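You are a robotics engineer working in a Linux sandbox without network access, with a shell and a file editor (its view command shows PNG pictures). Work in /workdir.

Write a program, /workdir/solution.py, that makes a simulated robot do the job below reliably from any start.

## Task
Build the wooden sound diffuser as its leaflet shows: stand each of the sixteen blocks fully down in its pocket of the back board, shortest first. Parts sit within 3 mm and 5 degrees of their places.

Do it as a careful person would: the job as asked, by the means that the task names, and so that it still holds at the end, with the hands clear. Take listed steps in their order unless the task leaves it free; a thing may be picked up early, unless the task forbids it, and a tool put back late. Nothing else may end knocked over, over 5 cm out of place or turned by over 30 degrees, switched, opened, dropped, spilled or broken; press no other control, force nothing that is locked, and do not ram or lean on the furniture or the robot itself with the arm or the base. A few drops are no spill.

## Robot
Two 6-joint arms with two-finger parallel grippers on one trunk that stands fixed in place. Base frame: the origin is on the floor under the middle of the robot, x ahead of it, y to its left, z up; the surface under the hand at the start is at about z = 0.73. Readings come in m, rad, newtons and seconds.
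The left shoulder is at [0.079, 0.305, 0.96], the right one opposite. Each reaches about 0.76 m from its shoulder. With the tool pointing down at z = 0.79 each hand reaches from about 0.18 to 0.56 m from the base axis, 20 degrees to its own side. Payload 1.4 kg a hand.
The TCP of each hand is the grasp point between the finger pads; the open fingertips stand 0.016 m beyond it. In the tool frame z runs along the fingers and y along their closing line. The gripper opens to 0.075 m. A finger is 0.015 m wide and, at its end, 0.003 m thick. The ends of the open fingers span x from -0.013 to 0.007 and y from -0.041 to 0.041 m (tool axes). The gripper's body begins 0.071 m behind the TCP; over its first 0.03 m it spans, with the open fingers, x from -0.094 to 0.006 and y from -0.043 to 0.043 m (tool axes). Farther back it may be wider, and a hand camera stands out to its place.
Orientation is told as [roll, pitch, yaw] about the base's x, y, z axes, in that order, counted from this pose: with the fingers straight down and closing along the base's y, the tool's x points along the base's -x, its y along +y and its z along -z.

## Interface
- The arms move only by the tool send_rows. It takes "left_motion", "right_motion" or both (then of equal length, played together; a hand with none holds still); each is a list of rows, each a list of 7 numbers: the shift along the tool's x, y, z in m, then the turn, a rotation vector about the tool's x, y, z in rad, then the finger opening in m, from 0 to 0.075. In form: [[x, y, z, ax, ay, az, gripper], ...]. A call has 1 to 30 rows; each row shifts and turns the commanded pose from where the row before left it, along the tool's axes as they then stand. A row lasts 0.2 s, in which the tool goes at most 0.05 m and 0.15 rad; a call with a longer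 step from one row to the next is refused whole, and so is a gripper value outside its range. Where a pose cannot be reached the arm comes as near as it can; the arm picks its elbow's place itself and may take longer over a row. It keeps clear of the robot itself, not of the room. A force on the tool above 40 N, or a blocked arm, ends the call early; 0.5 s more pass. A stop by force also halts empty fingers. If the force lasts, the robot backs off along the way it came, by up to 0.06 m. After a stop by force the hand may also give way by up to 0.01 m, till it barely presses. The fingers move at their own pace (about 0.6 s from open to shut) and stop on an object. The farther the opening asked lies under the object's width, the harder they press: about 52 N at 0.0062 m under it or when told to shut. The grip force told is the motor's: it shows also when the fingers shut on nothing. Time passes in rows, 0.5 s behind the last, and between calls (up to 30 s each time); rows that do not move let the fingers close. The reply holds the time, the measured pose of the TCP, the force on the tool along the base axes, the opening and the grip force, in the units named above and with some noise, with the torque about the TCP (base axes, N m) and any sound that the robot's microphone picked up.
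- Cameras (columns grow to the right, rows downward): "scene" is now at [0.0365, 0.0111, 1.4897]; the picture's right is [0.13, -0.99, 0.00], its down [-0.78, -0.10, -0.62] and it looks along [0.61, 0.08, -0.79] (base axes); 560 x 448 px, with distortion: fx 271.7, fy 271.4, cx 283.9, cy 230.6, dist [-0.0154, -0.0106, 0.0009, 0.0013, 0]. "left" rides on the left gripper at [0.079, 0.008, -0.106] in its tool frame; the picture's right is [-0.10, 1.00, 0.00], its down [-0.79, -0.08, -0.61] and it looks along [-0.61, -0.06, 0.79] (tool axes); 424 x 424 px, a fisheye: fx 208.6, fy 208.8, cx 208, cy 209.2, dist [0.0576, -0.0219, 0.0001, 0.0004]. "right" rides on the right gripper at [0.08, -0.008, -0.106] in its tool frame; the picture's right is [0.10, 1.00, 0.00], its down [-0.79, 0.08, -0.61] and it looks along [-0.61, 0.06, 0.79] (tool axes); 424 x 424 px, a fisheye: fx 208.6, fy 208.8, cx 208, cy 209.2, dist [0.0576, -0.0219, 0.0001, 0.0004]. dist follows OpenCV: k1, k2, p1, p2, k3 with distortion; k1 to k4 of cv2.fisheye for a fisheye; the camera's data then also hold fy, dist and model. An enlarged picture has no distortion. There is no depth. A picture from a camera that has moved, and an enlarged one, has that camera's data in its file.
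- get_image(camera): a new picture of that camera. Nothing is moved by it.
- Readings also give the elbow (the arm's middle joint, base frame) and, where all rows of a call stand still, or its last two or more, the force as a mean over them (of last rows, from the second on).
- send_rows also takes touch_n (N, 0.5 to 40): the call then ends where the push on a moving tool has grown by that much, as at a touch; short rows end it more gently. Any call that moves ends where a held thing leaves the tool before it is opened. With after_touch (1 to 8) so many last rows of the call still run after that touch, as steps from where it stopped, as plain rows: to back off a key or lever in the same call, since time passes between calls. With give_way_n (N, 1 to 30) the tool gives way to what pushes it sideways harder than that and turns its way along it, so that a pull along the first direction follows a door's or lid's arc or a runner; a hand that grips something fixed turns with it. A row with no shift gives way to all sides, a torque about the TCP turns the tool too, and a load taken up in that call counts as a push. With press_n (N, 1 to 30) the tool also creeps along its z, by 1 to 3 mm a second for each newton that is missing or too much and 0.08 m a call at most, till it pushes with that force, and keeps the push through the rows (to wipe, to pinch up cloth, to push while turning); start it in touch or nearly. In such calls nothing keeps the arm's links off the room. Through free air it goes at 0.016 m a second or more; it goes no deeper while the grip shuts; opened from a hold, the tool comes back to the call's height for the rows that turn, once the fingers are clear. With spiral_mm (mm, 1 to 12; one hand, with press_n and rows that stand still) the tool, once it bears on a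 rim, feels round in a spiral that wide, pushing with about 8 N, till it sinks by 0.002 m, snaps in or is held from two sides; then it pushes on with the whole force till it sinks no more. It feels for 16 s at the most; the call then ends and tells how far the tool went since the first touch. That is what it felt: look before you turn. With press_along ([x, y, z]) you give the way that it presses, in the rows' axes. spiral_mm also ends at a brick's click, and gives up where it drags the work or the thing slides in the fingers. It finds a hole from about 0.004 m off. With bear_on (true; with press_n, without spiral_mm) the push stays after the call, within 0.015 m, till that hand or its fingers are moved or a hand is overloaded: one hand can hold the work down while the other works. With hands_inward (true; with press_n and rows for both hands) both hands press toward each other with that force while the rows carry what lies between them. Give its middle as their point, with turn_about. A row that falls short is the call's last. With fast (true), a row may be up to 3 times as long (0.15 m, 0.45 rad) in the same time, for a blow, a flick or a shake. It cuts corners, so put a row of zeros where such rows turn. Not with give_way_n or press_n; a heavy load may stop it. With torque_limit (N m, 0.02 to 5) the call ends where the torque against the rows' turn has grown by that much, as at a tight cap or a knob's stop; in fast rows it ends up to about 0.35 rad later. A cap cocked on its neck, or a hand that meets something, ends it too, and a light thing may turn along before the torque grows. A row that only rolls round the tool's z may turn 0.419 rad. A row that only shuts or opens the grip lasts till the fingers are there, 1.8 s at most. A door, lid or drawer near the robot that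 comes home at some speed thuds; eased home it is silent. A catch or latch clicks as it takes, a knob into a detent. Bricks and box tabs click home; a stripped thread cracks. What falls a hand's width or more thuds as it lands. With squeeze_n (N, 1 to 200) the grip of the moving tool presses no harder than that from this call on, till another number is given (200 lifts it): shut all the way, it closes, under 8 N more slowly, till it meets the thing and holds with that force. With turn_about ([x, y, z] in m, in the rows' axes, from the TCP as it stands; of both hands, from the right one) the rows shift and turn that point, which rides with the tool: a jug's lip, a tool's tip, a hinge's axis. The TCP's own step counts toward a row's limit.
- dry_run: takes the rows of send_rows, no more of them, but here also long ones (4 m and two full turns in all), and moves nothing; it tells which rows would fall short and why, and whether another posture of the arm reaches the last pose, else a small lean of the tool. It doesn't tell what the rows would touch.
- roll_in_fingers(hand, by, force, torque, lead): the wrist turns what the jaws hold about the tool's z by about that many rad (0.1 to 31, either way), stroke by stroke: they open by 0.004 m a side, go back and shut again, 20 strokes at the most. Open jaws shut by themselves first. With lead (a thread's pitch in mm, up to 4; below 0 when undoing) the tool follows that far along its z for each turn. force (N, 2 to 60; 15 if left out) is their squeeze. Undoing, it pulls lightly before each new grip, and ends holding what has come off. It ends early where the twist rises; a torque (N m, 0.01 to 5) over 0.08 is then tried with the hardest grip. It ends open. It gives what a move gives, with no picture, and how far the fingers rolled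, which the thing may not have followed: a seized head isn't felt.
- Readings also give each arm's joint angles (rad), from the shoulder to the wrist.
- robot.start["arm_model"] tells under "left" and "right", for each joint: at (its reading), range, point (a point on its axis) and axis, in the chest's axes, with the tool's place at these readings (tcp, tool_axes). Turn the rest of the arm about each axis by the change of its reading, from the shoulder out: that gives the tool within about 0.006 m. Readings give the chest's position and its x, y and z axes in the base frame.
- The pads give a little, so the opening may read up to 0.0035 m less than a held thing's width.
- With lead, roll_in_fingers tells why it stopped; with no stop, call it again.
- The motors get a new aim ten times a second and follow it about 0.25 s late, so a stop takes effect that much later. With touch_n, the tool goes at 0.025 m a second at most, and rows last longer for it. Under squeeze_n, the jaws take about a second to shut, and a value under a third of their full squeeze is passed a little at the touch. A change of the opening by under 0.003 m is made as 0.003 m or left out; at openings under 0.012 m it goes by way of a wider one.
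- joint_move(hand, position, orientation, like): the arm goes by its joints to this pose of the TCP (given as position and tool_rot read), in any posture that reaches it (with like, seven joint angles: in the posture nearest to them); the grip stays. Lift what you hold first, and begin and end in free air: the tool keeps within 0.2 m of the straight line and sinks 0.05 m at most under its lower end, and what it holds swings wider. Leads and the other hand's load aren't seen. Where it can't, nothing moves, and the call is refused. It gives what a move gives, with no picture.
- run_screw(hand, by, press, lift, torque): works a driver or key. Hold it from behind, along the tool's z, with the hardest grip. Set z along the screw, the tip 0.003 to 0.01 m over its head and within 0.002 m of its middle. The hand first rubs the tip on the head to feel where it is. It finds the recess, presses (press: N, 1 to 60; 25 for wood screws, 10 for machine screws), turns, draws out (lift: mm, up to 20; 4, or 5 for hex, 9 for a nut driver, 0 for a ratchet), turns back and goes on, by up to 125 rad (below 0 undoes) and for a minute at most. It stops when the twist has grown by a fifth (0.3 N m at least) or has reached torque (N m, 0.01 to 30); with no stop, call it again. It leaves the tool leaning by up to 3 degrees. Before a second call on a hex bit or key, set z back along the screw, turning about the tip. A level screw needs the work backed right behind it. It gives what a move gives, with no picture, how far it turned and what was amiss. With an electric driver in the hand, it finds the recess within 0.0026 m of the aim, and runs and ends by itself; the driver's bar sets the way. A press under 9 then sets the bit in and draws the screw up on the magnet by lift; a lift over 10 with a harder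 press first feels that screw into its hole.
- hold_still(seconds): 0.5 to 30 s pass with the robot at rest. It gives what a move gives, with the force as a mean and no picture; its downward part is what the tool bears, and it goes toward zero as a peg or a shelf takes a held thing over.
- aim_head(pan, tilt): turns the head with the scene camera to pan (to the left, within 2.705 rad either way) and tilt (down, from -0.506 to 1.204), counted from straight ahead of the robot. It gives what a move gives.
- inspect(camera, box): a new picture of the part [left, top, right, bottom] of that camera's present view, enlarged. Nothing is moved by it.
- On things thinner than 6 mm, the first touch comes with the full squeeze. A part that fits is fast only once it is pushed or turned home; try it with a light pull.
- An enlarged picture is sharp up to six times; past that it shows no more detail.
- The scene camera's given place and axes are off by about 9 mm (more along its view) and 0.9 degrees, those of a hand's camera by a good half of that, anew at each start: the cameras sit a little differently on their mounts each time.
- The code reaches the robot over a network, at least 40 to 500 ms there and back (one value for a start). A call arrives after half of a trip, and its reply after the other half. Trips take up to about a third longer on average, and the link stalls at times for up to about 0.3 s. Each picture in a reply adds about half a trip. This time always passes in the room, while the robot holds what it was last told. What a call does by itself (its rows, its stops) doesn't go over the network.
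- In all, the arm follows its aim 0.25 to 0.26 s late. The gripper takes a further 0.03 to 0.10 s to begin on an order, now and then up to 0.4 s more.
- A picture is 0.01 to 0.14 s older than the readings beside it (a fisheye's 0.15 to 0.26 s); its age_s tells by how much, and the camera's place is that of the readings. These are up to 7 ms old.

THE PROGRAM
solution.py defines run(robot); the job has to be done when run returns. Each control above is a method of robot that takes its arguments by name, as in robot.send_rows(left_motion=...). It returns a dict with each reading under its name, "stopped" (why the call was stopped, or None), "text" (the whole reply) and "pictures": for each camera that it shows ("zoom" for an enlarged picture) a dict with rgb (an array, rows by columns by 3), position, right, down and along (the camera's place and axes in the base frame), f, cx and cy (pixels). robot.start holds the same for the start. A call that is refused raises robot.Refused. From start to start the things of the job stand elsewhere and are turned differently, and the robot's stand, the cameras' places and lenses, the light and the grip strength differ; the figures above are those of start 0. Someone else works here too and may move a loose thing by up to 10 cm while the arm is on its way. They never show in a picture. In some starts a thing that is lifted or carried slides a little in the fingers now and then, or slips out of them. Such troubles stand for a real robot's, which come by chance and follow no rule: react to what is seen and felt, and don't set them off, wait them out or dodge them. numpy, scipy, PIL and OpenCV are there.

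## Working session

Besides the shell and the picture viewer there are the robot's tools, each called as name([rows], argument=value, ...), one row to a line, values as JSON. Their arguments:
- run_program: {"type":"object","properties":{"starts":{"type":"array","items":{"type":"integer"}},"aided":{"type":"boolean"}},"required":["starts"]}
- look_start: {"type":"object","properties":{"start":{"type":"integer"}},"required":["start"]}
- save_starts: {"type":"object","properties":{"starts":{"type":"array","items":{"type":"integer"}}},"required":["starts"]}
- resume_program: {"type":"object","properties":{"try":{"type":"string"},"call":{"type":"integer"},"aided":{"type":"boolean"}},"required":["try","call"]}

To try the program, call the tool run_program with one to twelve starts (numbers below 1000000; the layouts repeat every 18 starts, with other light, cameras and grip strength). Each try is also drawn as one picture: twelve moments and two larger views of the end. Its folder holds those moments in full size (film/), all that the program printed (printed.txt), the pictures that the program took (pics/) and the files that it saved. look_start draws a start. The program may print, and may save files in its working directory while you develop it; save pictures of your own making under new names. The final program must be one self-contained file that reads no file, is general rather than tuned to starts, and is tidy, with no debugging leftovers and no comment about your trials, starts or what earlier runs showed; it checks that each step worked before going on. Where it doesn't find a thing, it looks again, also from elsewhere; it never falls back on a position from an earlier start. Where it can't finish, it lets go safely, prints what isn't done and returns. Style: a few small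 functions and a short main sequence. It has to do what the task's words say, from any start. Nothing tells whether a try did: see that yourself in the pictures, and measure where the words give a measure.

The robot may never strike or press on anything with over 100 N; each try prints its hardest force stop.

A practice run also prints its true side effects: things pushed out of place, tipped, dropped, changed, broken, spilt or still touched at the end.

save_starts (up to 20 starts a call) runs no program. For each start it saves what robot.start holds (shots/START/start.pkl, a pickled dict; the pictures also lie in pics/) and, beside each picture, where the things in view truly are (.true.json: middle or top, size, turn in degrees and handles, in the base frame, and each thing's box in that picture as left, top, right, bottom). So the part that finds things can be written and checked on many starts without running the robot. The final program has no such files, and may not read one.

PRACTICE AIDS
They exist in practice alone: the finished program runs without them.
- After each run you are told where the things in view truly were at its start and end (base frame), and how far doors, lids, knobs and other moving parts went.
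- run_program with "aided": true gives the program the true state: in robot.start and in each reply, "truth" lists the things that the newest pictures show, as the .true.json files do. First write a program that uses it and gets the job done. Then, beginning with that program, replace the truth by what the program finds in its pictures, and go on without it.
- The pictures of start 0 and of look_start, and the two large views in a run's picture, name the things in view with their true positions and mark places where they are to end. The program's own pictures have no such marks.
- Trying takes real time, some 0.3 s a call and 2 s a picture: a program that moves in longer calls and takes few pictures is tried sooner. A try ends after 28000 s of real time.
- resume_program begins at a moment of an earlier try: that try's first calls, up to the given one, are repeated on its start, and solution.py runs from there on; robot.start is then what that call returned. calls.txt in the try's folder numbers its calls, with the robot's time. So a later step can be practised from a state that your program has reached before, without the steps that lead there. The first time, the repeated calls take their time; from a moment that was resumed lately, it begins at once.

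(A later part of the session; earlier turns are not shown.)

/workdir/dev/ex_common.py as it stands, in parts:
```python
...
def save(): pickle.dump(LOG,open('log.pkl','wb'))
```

View /workdir/runs/057_start719/film.png

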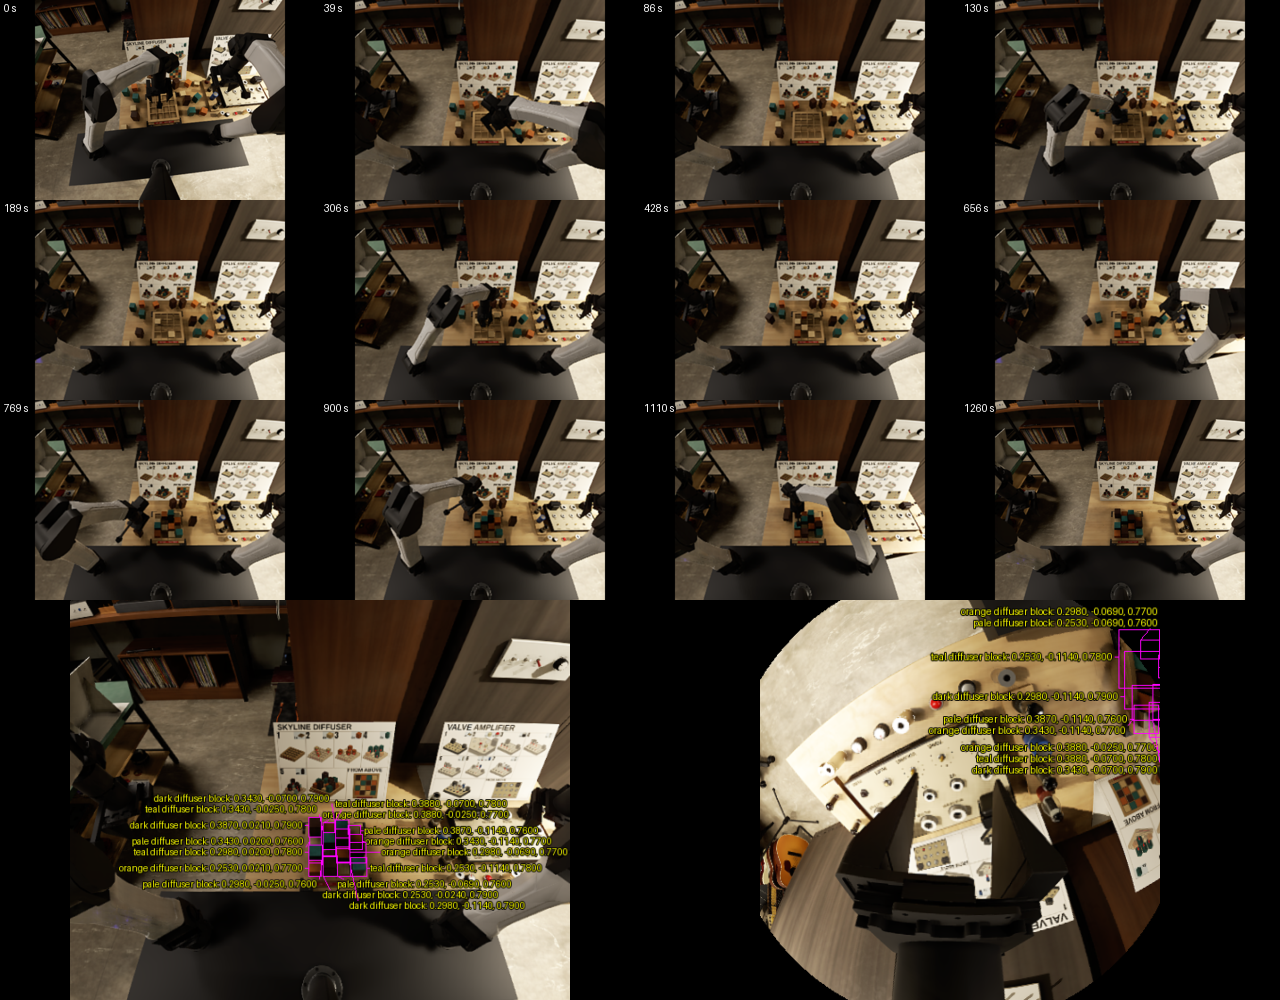

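run_program(starts=[720,721,722,723,724,725], aided=false)

```text
start 720: the program ran to its end; ended at 1218 s after 702 calls; force stops 0; side effects: none; picture: runs/058_start720/film.png
truly, at the start (base frame, m): pale diffuser block middle [0.551, -0.213, 0.745], turned 97.0 degrees; pale diffuser block middle [0.586, -0.146, 0.745], turned -133.0 degrees; pale diffuser block middle [0.306, 0.13, 0.745], turned -100.0 degrees; pale diffuser block middle [0.592, -0.324, 0.745], turned 144.0 degrees; orange diffuser block middle [0.592, 0.196, 0.755], turned 45.0 degrees; orange diffuser block middle [0.454, -0.336, 0.755], turned 69.0 degrees; orange diffuser block middle [0.293, -0.2, 0.755], turned 63.0 degrees; orange diffuser block middle [0.327, 0.224, 0.755], turned -82.0 degrees; teal diffuser block middle [0.488, 0.133, 0.765], turned -56.0 degrees; teal diffuser block middle [0.46, -0.266, 0.765], turned -25.0 degrees; teal diffuser block middle [0.319, -0.296, 0.765], turned 146.0 degrees; teal diffuser block middle [0.494, 0.214, 0.765], turned 100.0 degrees; dark diffuser block middle [0.376, -0.213, 0.775], turned -95.0 degrees; dark diffuser block middle [0.562, 0.122, 0.775], turned -144.0 degrees; dark diffuser block middle [0.378, 0.118, 0.775], turned 22.0 degrees; dark diffuser block middle [0.574, 0.005, 0.775], turned -111.0 degrees
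truly, at the end (base frame, m): pale diffuser block middle [0.353, -0.069, 0.76], turned -180.0 degrees; pale diffuser block middle [0.398, -0.024, 0.76], turned -180.0 degrees; pale diffuser block middle [0.443, 0.02, 0.76], turned -90.0 degrees; pale diffuser block middle [0.488, -0.114, 0.76], turned 90.0 degrees; orange diffuser block middle [0.398, -0.07, 0.77], turned -90.0 degrees; orange diffuser block middle [0.443, -0.115, 0.77], turned 0.0 degrees; orange diffuser block middle [0.488, -0.024, 0.77], turned 0.0 degrees; orange diffuser block middle [0.353, 0.02, 0.77], turned -90.0 degrees; teal diffuser block middle [0.398, 0.02, 0.78], turned -90.0 degrees; teal diffuser block middle [0.488, -0.069, 0.78], turned 90.0 degrees; teal diffuser block middle [0.443, -0.025, 0.78], turned -180.0 degrees; teal diffuser block middle [0.353, -0.115, 0.78], turned 0.0 degrees; dark diffuser block middle [0.398, -0.114, 0.79], turned -90.0 degrees; dark diffuser block middle [0.353, -0.024, 0.79], turned 180.0 degrees; dark diffuser block middle [0.443, -0.069, 0.79], turned 90.0 degrees; dark diffuser block middle [0.488, 0.02, 0.79], turned -89.0 degrees
Trying anew: the block turns between the fingers.
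All sixteen blocks are in their pockets.

start 721: the program ran to its end; ended at 1336 s after 800 calls; force stops 0; side effects: none; picture: runs/058_start721/film.png
truly, at the start (base frame, m): pale diffuser block middle [0.568, -0.334, 0.745], turned 166.0 degrees; pale diffuser block middle [0.431, 0.109, 0.745], turned -92.0 degrees; pale diffuser block middle [0.412, 0.19, 0.745], turned 89.0 degrees; pale diffuser block middle [0.594, -0.21, 0.745], turned -98.0 degrees; orange diffuser block middle [0.592, 0.147, 0.755], turned -146.0 degrees; orange diffuser block middle [0.304, -0.29, 0.755], turned -137.0 degrees; orange diffuser block middle [0.519, -0.205, 0.755], turned 3.0 degrees; orange diffuser block middle [0.588, 0.033, 0.755], turned -59.0 degrees; teal diffuser block middle [0.456, -0.235, 0.765], turned -161.0 degrees; teal diffuser block middle [0.379, -0.21, 0.765], turned 20.0 degrees; teal diffuser block middle [0.293, -0.212, 0.765], turned -73.0 degrees; teal diffuser block middle [0.302, 0.122, 0.765], turned 1.0 degrees; dark diffuser block middle [0.422, -0.32, 0.775], turned 14.0 degrees; dark diffuser block middle [0.362, 0.126, 0.775], turned 78.0 degrees; dark diffuser block middle [0.493, 0.133, 0.775], turned 8.0 degrees; dark diffuser block middle [0.567, -0.086, 0.775], turned -100.0 degrees
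truly, at the end (base frame, m): pale diffuser block middle [0.398, -0.024, 0.76], turned 90.0 degrees; pale diffuser block middle [0.353, -0.069, 0.76], turned 180.0 degrees; pale diffuser block middle [0.442, 0.02, 0.76], turned 0.0 degrees; pale diffuser block middle [0.488, -0.114, 0.76], turned -90.0 degrees; orange diffuser block middle [0.353, 0.02, 0.77], turned 90.0 degrees; orange diffuser block middle [0.443, -0.114, 0.77], turned -90.0 degrees; orange diffuser block middle [0.398, -0.069, 0.77], turned 90.0 degrees; orange diffuser block middle [0.487, -0.025, 0.77], turned -90.0 degrees; teal diffuser block middle [0.443, -0.025, 0.78], turned -180.0 degrees; teal diffuser block middle [0.353, -0.114, 0.78], turned 0.0 degrees; teal diffuser block middle [0.487, -0.069, 0.78], turned 0.0 degrees; teal diffuser block middle [0.398, 0.02, 0.78], turned 90.0 degrees; dark diffuser block middle [0.442, -0.069, 0.79], turned 90.0 degrees; dark diffuser block middle [0.353, -0.025, 0.79], turned 0.0 degrees; dark diffuser block middle [0.487, 0.02, 0.79], turned 0.0 degrees; dark diffuser block middle [0.398, -0.114, 0.79], turned 90.0 degrees
Trying anew: the block is no longer where it was.
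Trying anew: stopped in row 10 (right hand): the held thing left the tool; the commanded pose is now the measured one.
Trying anew: the block turns between the fingers.
Trying anew: stopped in row 9 (right hand): the held thing left the tool; the commanded pose is now the measured one.
Trying anew: the arm does not get where it was sent.
All sixteen blocks are in their pockets.

start 722: the program ran to its end; ended at 1076 s after 551 calls; force stops 0; side effects: none; picture: runs/058_start722/film.png
truly, at the start (base frame, m): pale diffuser block middle [0.576, -0.211, 0.745], turned 51.0 degrees; pale diffuser block middle [0.398, 0.113, 0.745], turned 101.0 degrees; pale diffuser block middle [0.587, 0.103, 0.745], turned -160.0 degrees; pale diffuser block middle [0.59, -0.318, 0.745], turned -164.0 degrees; orange diffuser block middle [0.476, 0.185, 0.755], turned -71.0 degrees; orange diffuser block middle [0.462, -0.213, 0.755], turned 164.0 degrees; orange diffuser block middle [0.326, -0.32, 0.755], turned 143.0 degrees; orange diffuser block middle [0.374, 0.205, 0.755], turned 32.0 degrees; teal diffuser block middle [0.581, 0.0, 0.765], turned 51.0 degrees; teal diffuser block middle [0.378, -0.228, 0.765], turned 175.0 degrees; teal diffuser block middle [0.298, -0.247, 0.765], turned -53.0 degrees; teal diffuser block middle [0.503, 0.112, 0.765], turned 3.0 degrees; dark diffuser block middle [0.429, -0.311, 0.775], turned -15.0 degrees; dark diffuser block middle [0.275, 0.12, 0.775], turned -173.0 degrees; dark diffuser block middle [0.266, 0.194, 0.775], turned 179.0 degrees; dark diffuser block middle [0.585, -0.085, 0.775], turned -91.0 degrees
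truly, at the end (base frame, m): pale diffuser block middle [0.443, 0.02, 0.76], turned -1.0 degrees; pale diffuser block middle [0.398, -0.025, 0.76], turned 90.0 degrees; pale diffuser block middle [0.353, -0.07, 0.76], turned 90.0 degrees; pale diffuser block middle [0.487, -0.114, 0.76], turned -90.0 degrees; orange diffuser block middle [0.488, -0.025, 0.77], turned 0.0 degrees; orange diffuser block middle [0.398, -0.069, 0.77], turned -90.0 degrees; orange diffuser block middle [0.443, -0.114, 0.77], turned 180.0 degrees; orange diffuser block middle [0.353, 0.02, 0.77], turned 0.0 degrees; teal diffuser block middle [0.442, -0.025, 0.78], turned 0.0 degrees; teal diffuser block middle [0.488, -0.069, 0.78], turned -90.0 degrees; teal diffuser block middle [0.353, -0.114, 0.78], turned -90.0 degrees; teal diffuser block middle [0.398, 0.02, 0.78], turned 0.0 degrees; dark diffuser block middle [0.442, -0.07, 0.79], turned 0.0 degrees; dark diffuser block middle [0.487, 0.02, 0.79], turned 179.0 degrees; dark diffuser block middle [0.353, -0.025, 0.79], turned 180.0 degrees; dark diffuser block middle [0.398, -0.114, 0.79], turned -90.0 degrees
All sixteen blocks are in their pockets.

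start 723: the program ran to its end; ended at 1058 s after 690 calls; force stops 0; side effects: none; picture: runs/058_start723/film.png
truly, at the start (base frame, m): pale diffuser block middle [0.314, -0.106, 0.745], turned -77.0 degrees; pale diffuser block middle [0.477, 0.15, 0.745], turned -114.0 degrees; pale diffuser block middle [0.387, 0.221, 0.745], turned -116.0 degrees; pale diffuser block middle [0.48, -0.207, 0.745], turned 136.0 degrees; orange diffuser block middle [0.541, 0.267, 0.755], turned 25.0 degrees; orange diffuser block middle [0.622, -0.17, 0.755], turned -32.0 degrees; orange diffuser block middle [0.619, -0.28, 0.755], turned -120.0 degrees; orange diffuser block middle [0.627, 0.041, 0.755], turned -95.0 degrees; teal diffuser block middle [0.544, 0.2, 0.765], turned -96.0 degrees; teal diffuser block middle [0.367, 0.143, 0.765], turned -180.0 degrees; teal diffuser block middle [0.345, -0.219, 0.765], turned -73.0 degrees; teal diffuser block middle [0.632, 0.101, 0.765], turned -1.0 degrees; dark diffuser block middle [0.553, -0.166, 0.775], turned -19.0 degrees; dark diffuser block middle [0.477, 0.222, 0.775], turned -90.0 degrees; dark diffuser block middle [0.615, 0.224, 0.775], turned 66.0 degrees; dark diffuser block middle [0.634, -0.034, 0.775], turned -83.0 degrees
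truly, at the end (base frame, m): pale diffuser block middle [0.403, -0.019, 0.76], turned -90.0 degrees; pale diffuser block middle [0.493, 0.07, 0.76], turned 0.0 degrees; pale diffuser block middle [0.448, 0.025, 0.76], turned -90.0 degrees; pale diffuser block middle [0.538, -0.064, 0.76], turned 90.0 degrees; orange diffuser block middle [0.403, 0.07, 0.77], turned -90.0 degrees; orange diffuser block middle [0.538, 0.026, 0.77], turned -90.0 degrees; orange diffuser block middle [0.493, -0.064, 0.77], turned -91.0 degrees; orange diffuser block middle [0.448, -0.02, 0.77], turned -90.0 degrees; teal diffuser block middle [0.538, -0.02, 0.78], turned -90.0 degrees; teal diffuser block middle [0.448, 0.07, 0.78], turned -90.0 degrees; teal diffuser block middle [0.403, -0.064, 0.78], turned 179.0 degrees; teal diffuser block middle [0.493, 0.025, 0.78], turned 0.0 degrees; dark diffuser block middle [0.448, -0.064, 0.79], turned -1.0 degrees; dark diffuser block middle [0.403, 0.025, 0.79], turned 180.0 degrees; dark diffuser block middle [0.537, 0.07, 0.79], turned 90.0 degrees; dark diffuser block middle [0.493, -0.02, 0.79], turned -91.0 degrees
Trying anew: the block is no longer where it was.
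All sixteen blocks are in their pockets.

start 724: the program ran to its end; ended at 1322 s after 870 calls; force stops 0; side effects: none; picture: runs/058_start724/film.png
truly, at the start (base frame, m): pale diffuser block middle [0.344, -0.193, 0.745], turned -12.0 degrees; pale diffuser block middle [0.474, 0.177, 0.745], turned 137.0 degrees; pale diffuser block middle [0.315, 0.114, 0.745], turned -38.0 degrees; pale diffuser block middle [0.476, -0.212, 0.745], turned -31.0 degrees; orange diffuser block middle [0.383, 0.12, 0.755], turned -91.0 degrees; orange diffuser block middle [0.182, -0.228, 0.755], turned -156.0 degrees; orange diffuser block middle [0.184, -0.373, 0.755], turned 0.0 degrees; orange diffuser block middle [0.488, 0.01, 0.755], turned -90.0 degrees; teal diffuser block middle [0.477, -0.085, 0.765], turned 156.0 degrees; teal diffuser block middle [0.504, -0.301, 0.765], turned 82.0 degrees; teal diffuser block middle [0.253, -0.207, 0.765], turned -138.0 degrees; teal diffuser block middle [0.477, 0.094, 0.765], turned 132.0 degrees; dark diffuser block middle [0.248, -0.331, 0.775], turned 111.0 degrees; dark diffuser block middle [0.387, 0.185, 0.775], turned -88.0 degrees; dark diffuser block middle [0.234, 0.143, 0.775], turned -19.0 degrees; dark diffuser block middle [0.411, -0.265, 0.775], turned -179.0 degrees
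truly, at the end (base frame, m): pale diffuser block middle [0.388, -0.114, 0.76], turned -90.0 degrees; pale diffuser block middle [0.253, -0.069, 0.76], turned -1.0 degrees; pale diffuser block middle [0.343, 0.02, 0.76], turned -89.0 degrees; pale diffuser block middle [0.298, -0.025, 0.76], turned 0.0 degrees; orange diffuser block middle [0.388, -0.025, 0.77], turned -90.0 degrees; orange diffuser block middle [0.297, -0.07, 0.77], turned -90.0 degrees; orange diffuser block middle [0.253, 0.02, 0.77], turned 0.0 degrees; orange diffuser block middle [0.343, -0.115, 0.77], turned -1.0 degrees; teal diffuser block middle [0.387, -0.069, 0.78], turned 179.0 degrees; teal diffuser block middle [0.343, -0.025, 0.78], turned 1.0 degrees; teal diffuser block middle [0.253, -0.115, 0.78], turned 0.0 degrees; teal diffuser block middle [0.298, 0.02, 0.78], turned 179.0 degrees; dark diffuser block middle [0.298, -0.114, 0.79], turned 91.0 degrees; dark diffuser block middle [0.388, 0.02, 0.79], turned -90.0 degrees; dark diffuser block middle [0.253, -0.025, 0.79], turned -90.0 degrees; dark diffuser block middle [0.342, -0.07, 0.79], turned 180.0 degrees
Trying anew: stopped in row 7 (right hand): the held thing left the tool; the commanded pose is now the measured one.
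Trying anew: stopped in row 7 (right hand): the held thing left the tool; the commanded pose is now the measured one.
All sixteen blocks are in their pockets.

start 725: the program ran to its end; ended at 921 s after 621 calls; force stops 0; side effects: none; picture: runs/058_start725/film.png
truly, at the start (base frame, m): pale diffuser block middle [0.509, -0.295, 0.745], turned -60.0 degrees; pale diffuser block middle [0.574, 0.223, 0.745], turned 75.0 degrees; pale diffuser block middle [0.358, 0.205, 0.745], turned -104.0 degrees; pale diffuser block middle [0.597, -0.168, 0.745], turned -97.0 degrees; orange diffuser block middle [0.566, 0.002, 0.755], turned 174.0 degrees; orange diffuser block middle [0.292, -0.369, 0.755], turned -105.0 degrees; orange diffuser block middle [0.3, -0.217, 0.755], turned -162.0 degrees; orange diffuser block middle [0.589, -0.238, 0.755], turned -112.0 degrees; teal diffuser block middle [0.487, 0.113, 0.765], turned -81.0 degrees; teal diffuser block middle [0.404, -0.32, 0.765], turned -71.0 degrees; teal diffuser block middle [0.292, -0.299, 0.765], turned 33.0 degrees; teal diffuser block middle [0.588, 0.097, 0.765], turned 132.0 degrees; dark diffuser block middle [0.432, -0.233, 0.775], turned -106.0 degrees; dark diffuser block middle [0.452, 0.209, 0.775], turned -87.0 degrees; dark diffuser block middle [0.286, 0.117, 0.775], turned 84.0 degrees; dark diffuser block middle [0.589, -0.081, 0.775], turned -122.0 degrees
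truly, at the end (base frame, m): pale diffuser block middle [0.353, -0.069, 0.76], turned 0.0 degrees; pale diffuser block middle [0.443, 0.02, 0.76], turned 90.0 degrees; pale diffuser block middle [0.398, -0.025, 0.76], turned -91.0 degrees; pale diffuser block middle [0.488, -0.114, 0.76], turned -91.0 degrees; orange diffuser block middle [0.487, -0.024, 0.77], turned 180.0 degrees; orange diffuser block middle [0.398, -0.07, 0.77], turned -90.0 degrees; orange diffuser block middle [0.443, -0.114, 0.77], turned 90.0 degrees; orange diffuser block middle [0.353, 0.021, 0.77], turned -90.0 degrees; teal diffuser block middle [0.398, 0.02, 0.78], turned -90.0 degrees; teal diffuser block middle [0.488, -0.069, 0.78], turned 0.0 degrees; teal diffuser block middle [0.353, -0.114, 0.78], turned -1.0 degrees; teal diffuser block middle [0.443, -0.024, 0.78], turned 90.0 degrees; dark diffuser block middle [0.443, -0.069, 0.79], turned -91.0 degrees; dark diffuser block middle [0.487, 0.02, 0.79], turned -90.0 degrees; dark diffuser block middle [0.353, -0.025, 0.79], turned 90.0 degrees; dark diffuser block middle [0.398, -0.114, 0.79], turned -90.0 degrees
Trying anew: stopped in row 7 (right hand): the held thing left the tool; the commanded pose is now the measured one.
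All sixteen blocks are in their pockets.
```

```bash
cd /workdir && for d in runs/057_start* runs/058_start*; do cmp -s $d/solution.py solution.py && s=same || s=DIFFERENT; echo "$d $s slips=$(grep -c 'left the tool' $d/printed.txt) moved=$(grep -c 'no longer where' $d/printed.txt) | $(tail -1 $d/printed.txt)"; done; echo; cat runs/057_start*/printed.txt runs/058_start*/printed.txt | sed -E 's/row [0-9]+ \((left|right) hand\)/row N/' | sort | uniq -c; ls runs/058_start721/film
python - <<'E'
from PIL import Image
ims=[Image.open(f'/workdir/runs/058_start{s}/film.png').crop((70,600,570,1000)) for s in range(720,726)]
W=Image.new('RGB',(1500,800))
for i,m in enumerate(ims): W.paste(m,(500*(i%3),400*(i//3)))
W.save('/tmp/ends_058.png')
E
```

```text
runs/057_start708 same slips=1 moved=1 | All sixteen blocks are in their pockets.
runs/057_start709 same slips=1 moved=0 | All sixteen blocks are in their pockets.
runs/057_start710 same slips=0 moved=1 | All sixteen blocks are in their pockets.
runs/057_start711 same slips=0 moved=0 | All sixteen blocks are in their pockets.
runs/057_start712 same slips=0 moved=1 | All sixteen blocks are in their pockets.
runs/057_start713 same slips=0 moved=0 | All sixteen blocks are in their pockets.
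runs/057_start714 same slips=0 moved=1 | All sixteen blocks are in their pockets.
runs/057_start715 same slips=1 moved=1 | All sixteen blocks are in their pockets.
runs/057_start716 same slips=0 moved=1 | All sixteen blocks are in their pockets.
runs/057_start717 same slips=0 moved=0 | All sixteen blocks are in their pockets.
runs/057_start718 same slips=0 moved=0 | All sixteen blocks are in their pockets.
runs/057_start719 same slips=2 moved=0 | All sixteen blocks are in their pockets.
runs/058_start720 same slips=0 moved=0 | All sixteen blocks are in their pockets.
runs/058_start721 same slips=2 moved=1 | All sixteen blocks are in their pockets.
runs/058_start722 same slips=0 moved=0 | All sixteen blocks are in their pockets.
runs/058_start723 same slips=0 moved=1 | All sixteen blocks are in their pockets.
runs/058_start724 same slips=2 moved=0 | All sixteen blocks are in their pockets.
runs/058_start725 same slips=1 moved=0 | All sixteen blocks are in their pockets.

     18 All sixteen blocks are in their pockets.
     10 Trying anew: stopped in row N: the held thing left the tool; the commanded pose is now the measured one.
      1 Trying anew: the arm does not get where it was sent.
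      8 Trying anew: the block is no longer where it was.
      2 Trying anew: the block turns between the fingers.
00_0s.png
01_44s.png
02_94s.png
03_135s.png
04_217s.png
05_306s.png
06_482s.png
07_661s.png
08_817s.png
09_958s.png
10_1185s.png
11_1336s.png
```

View /workdir/runs/058_start721/film.png

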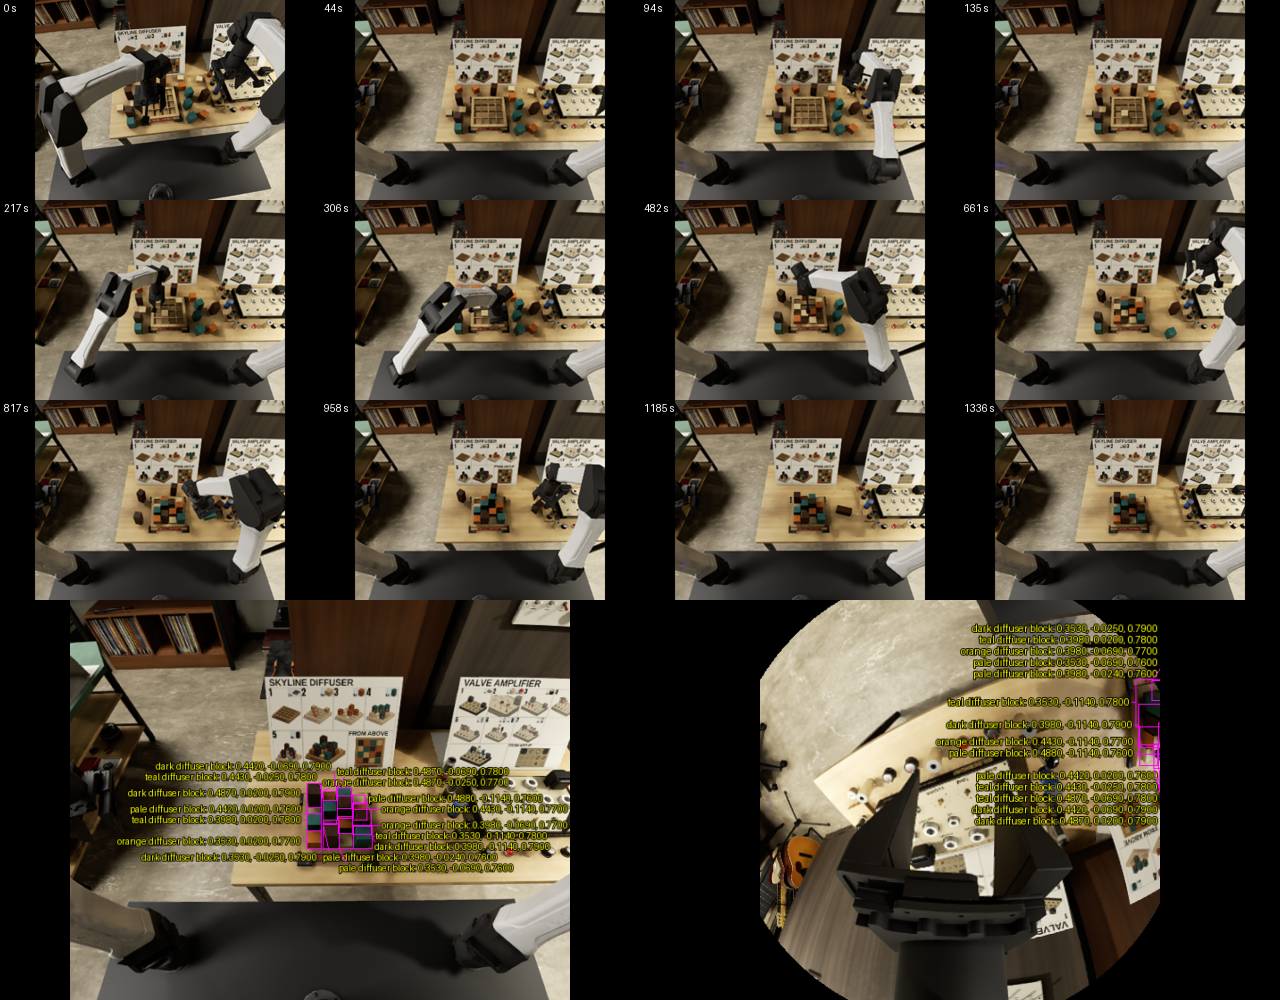

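View /tmp/ends_058.png

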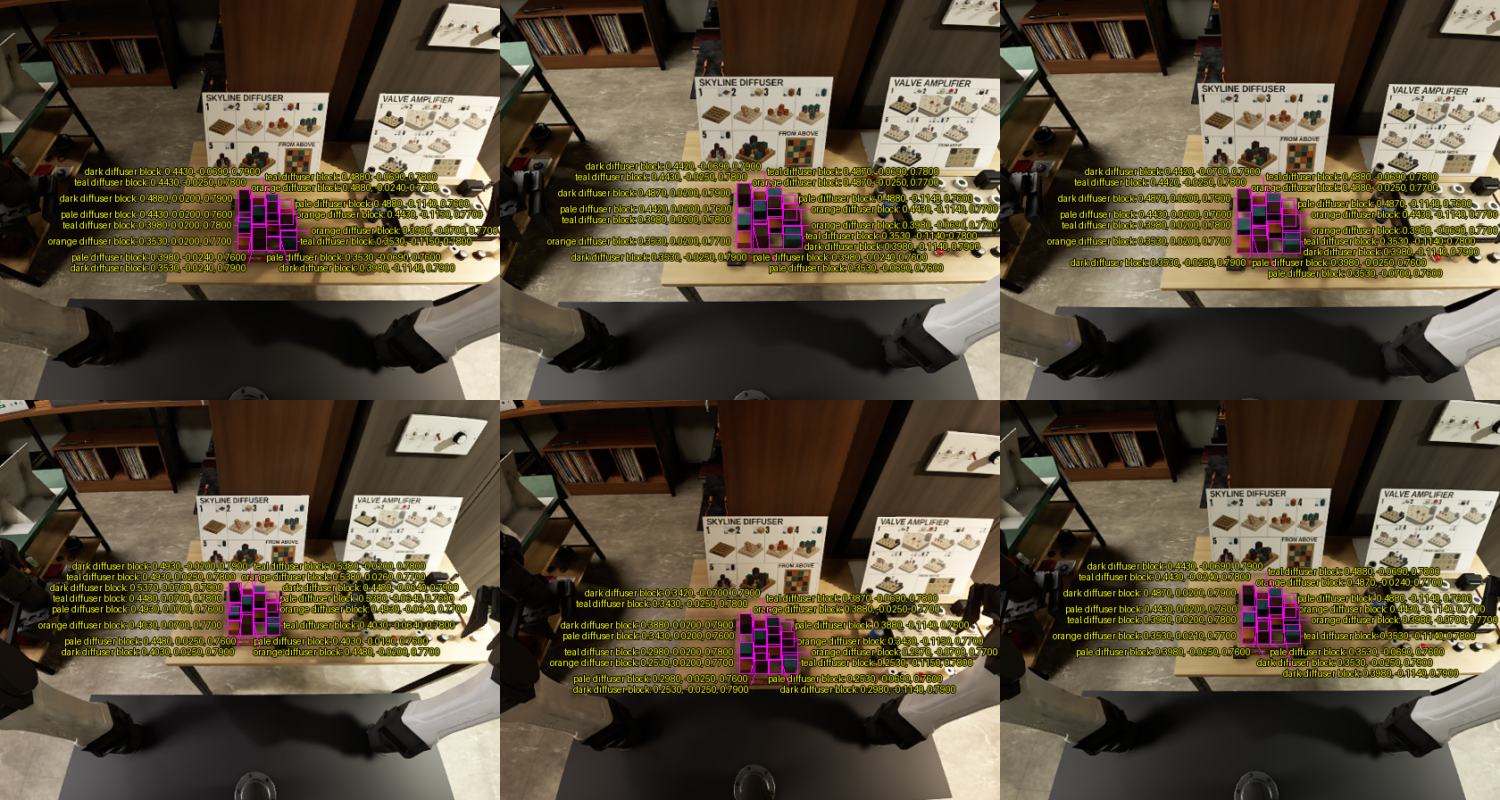

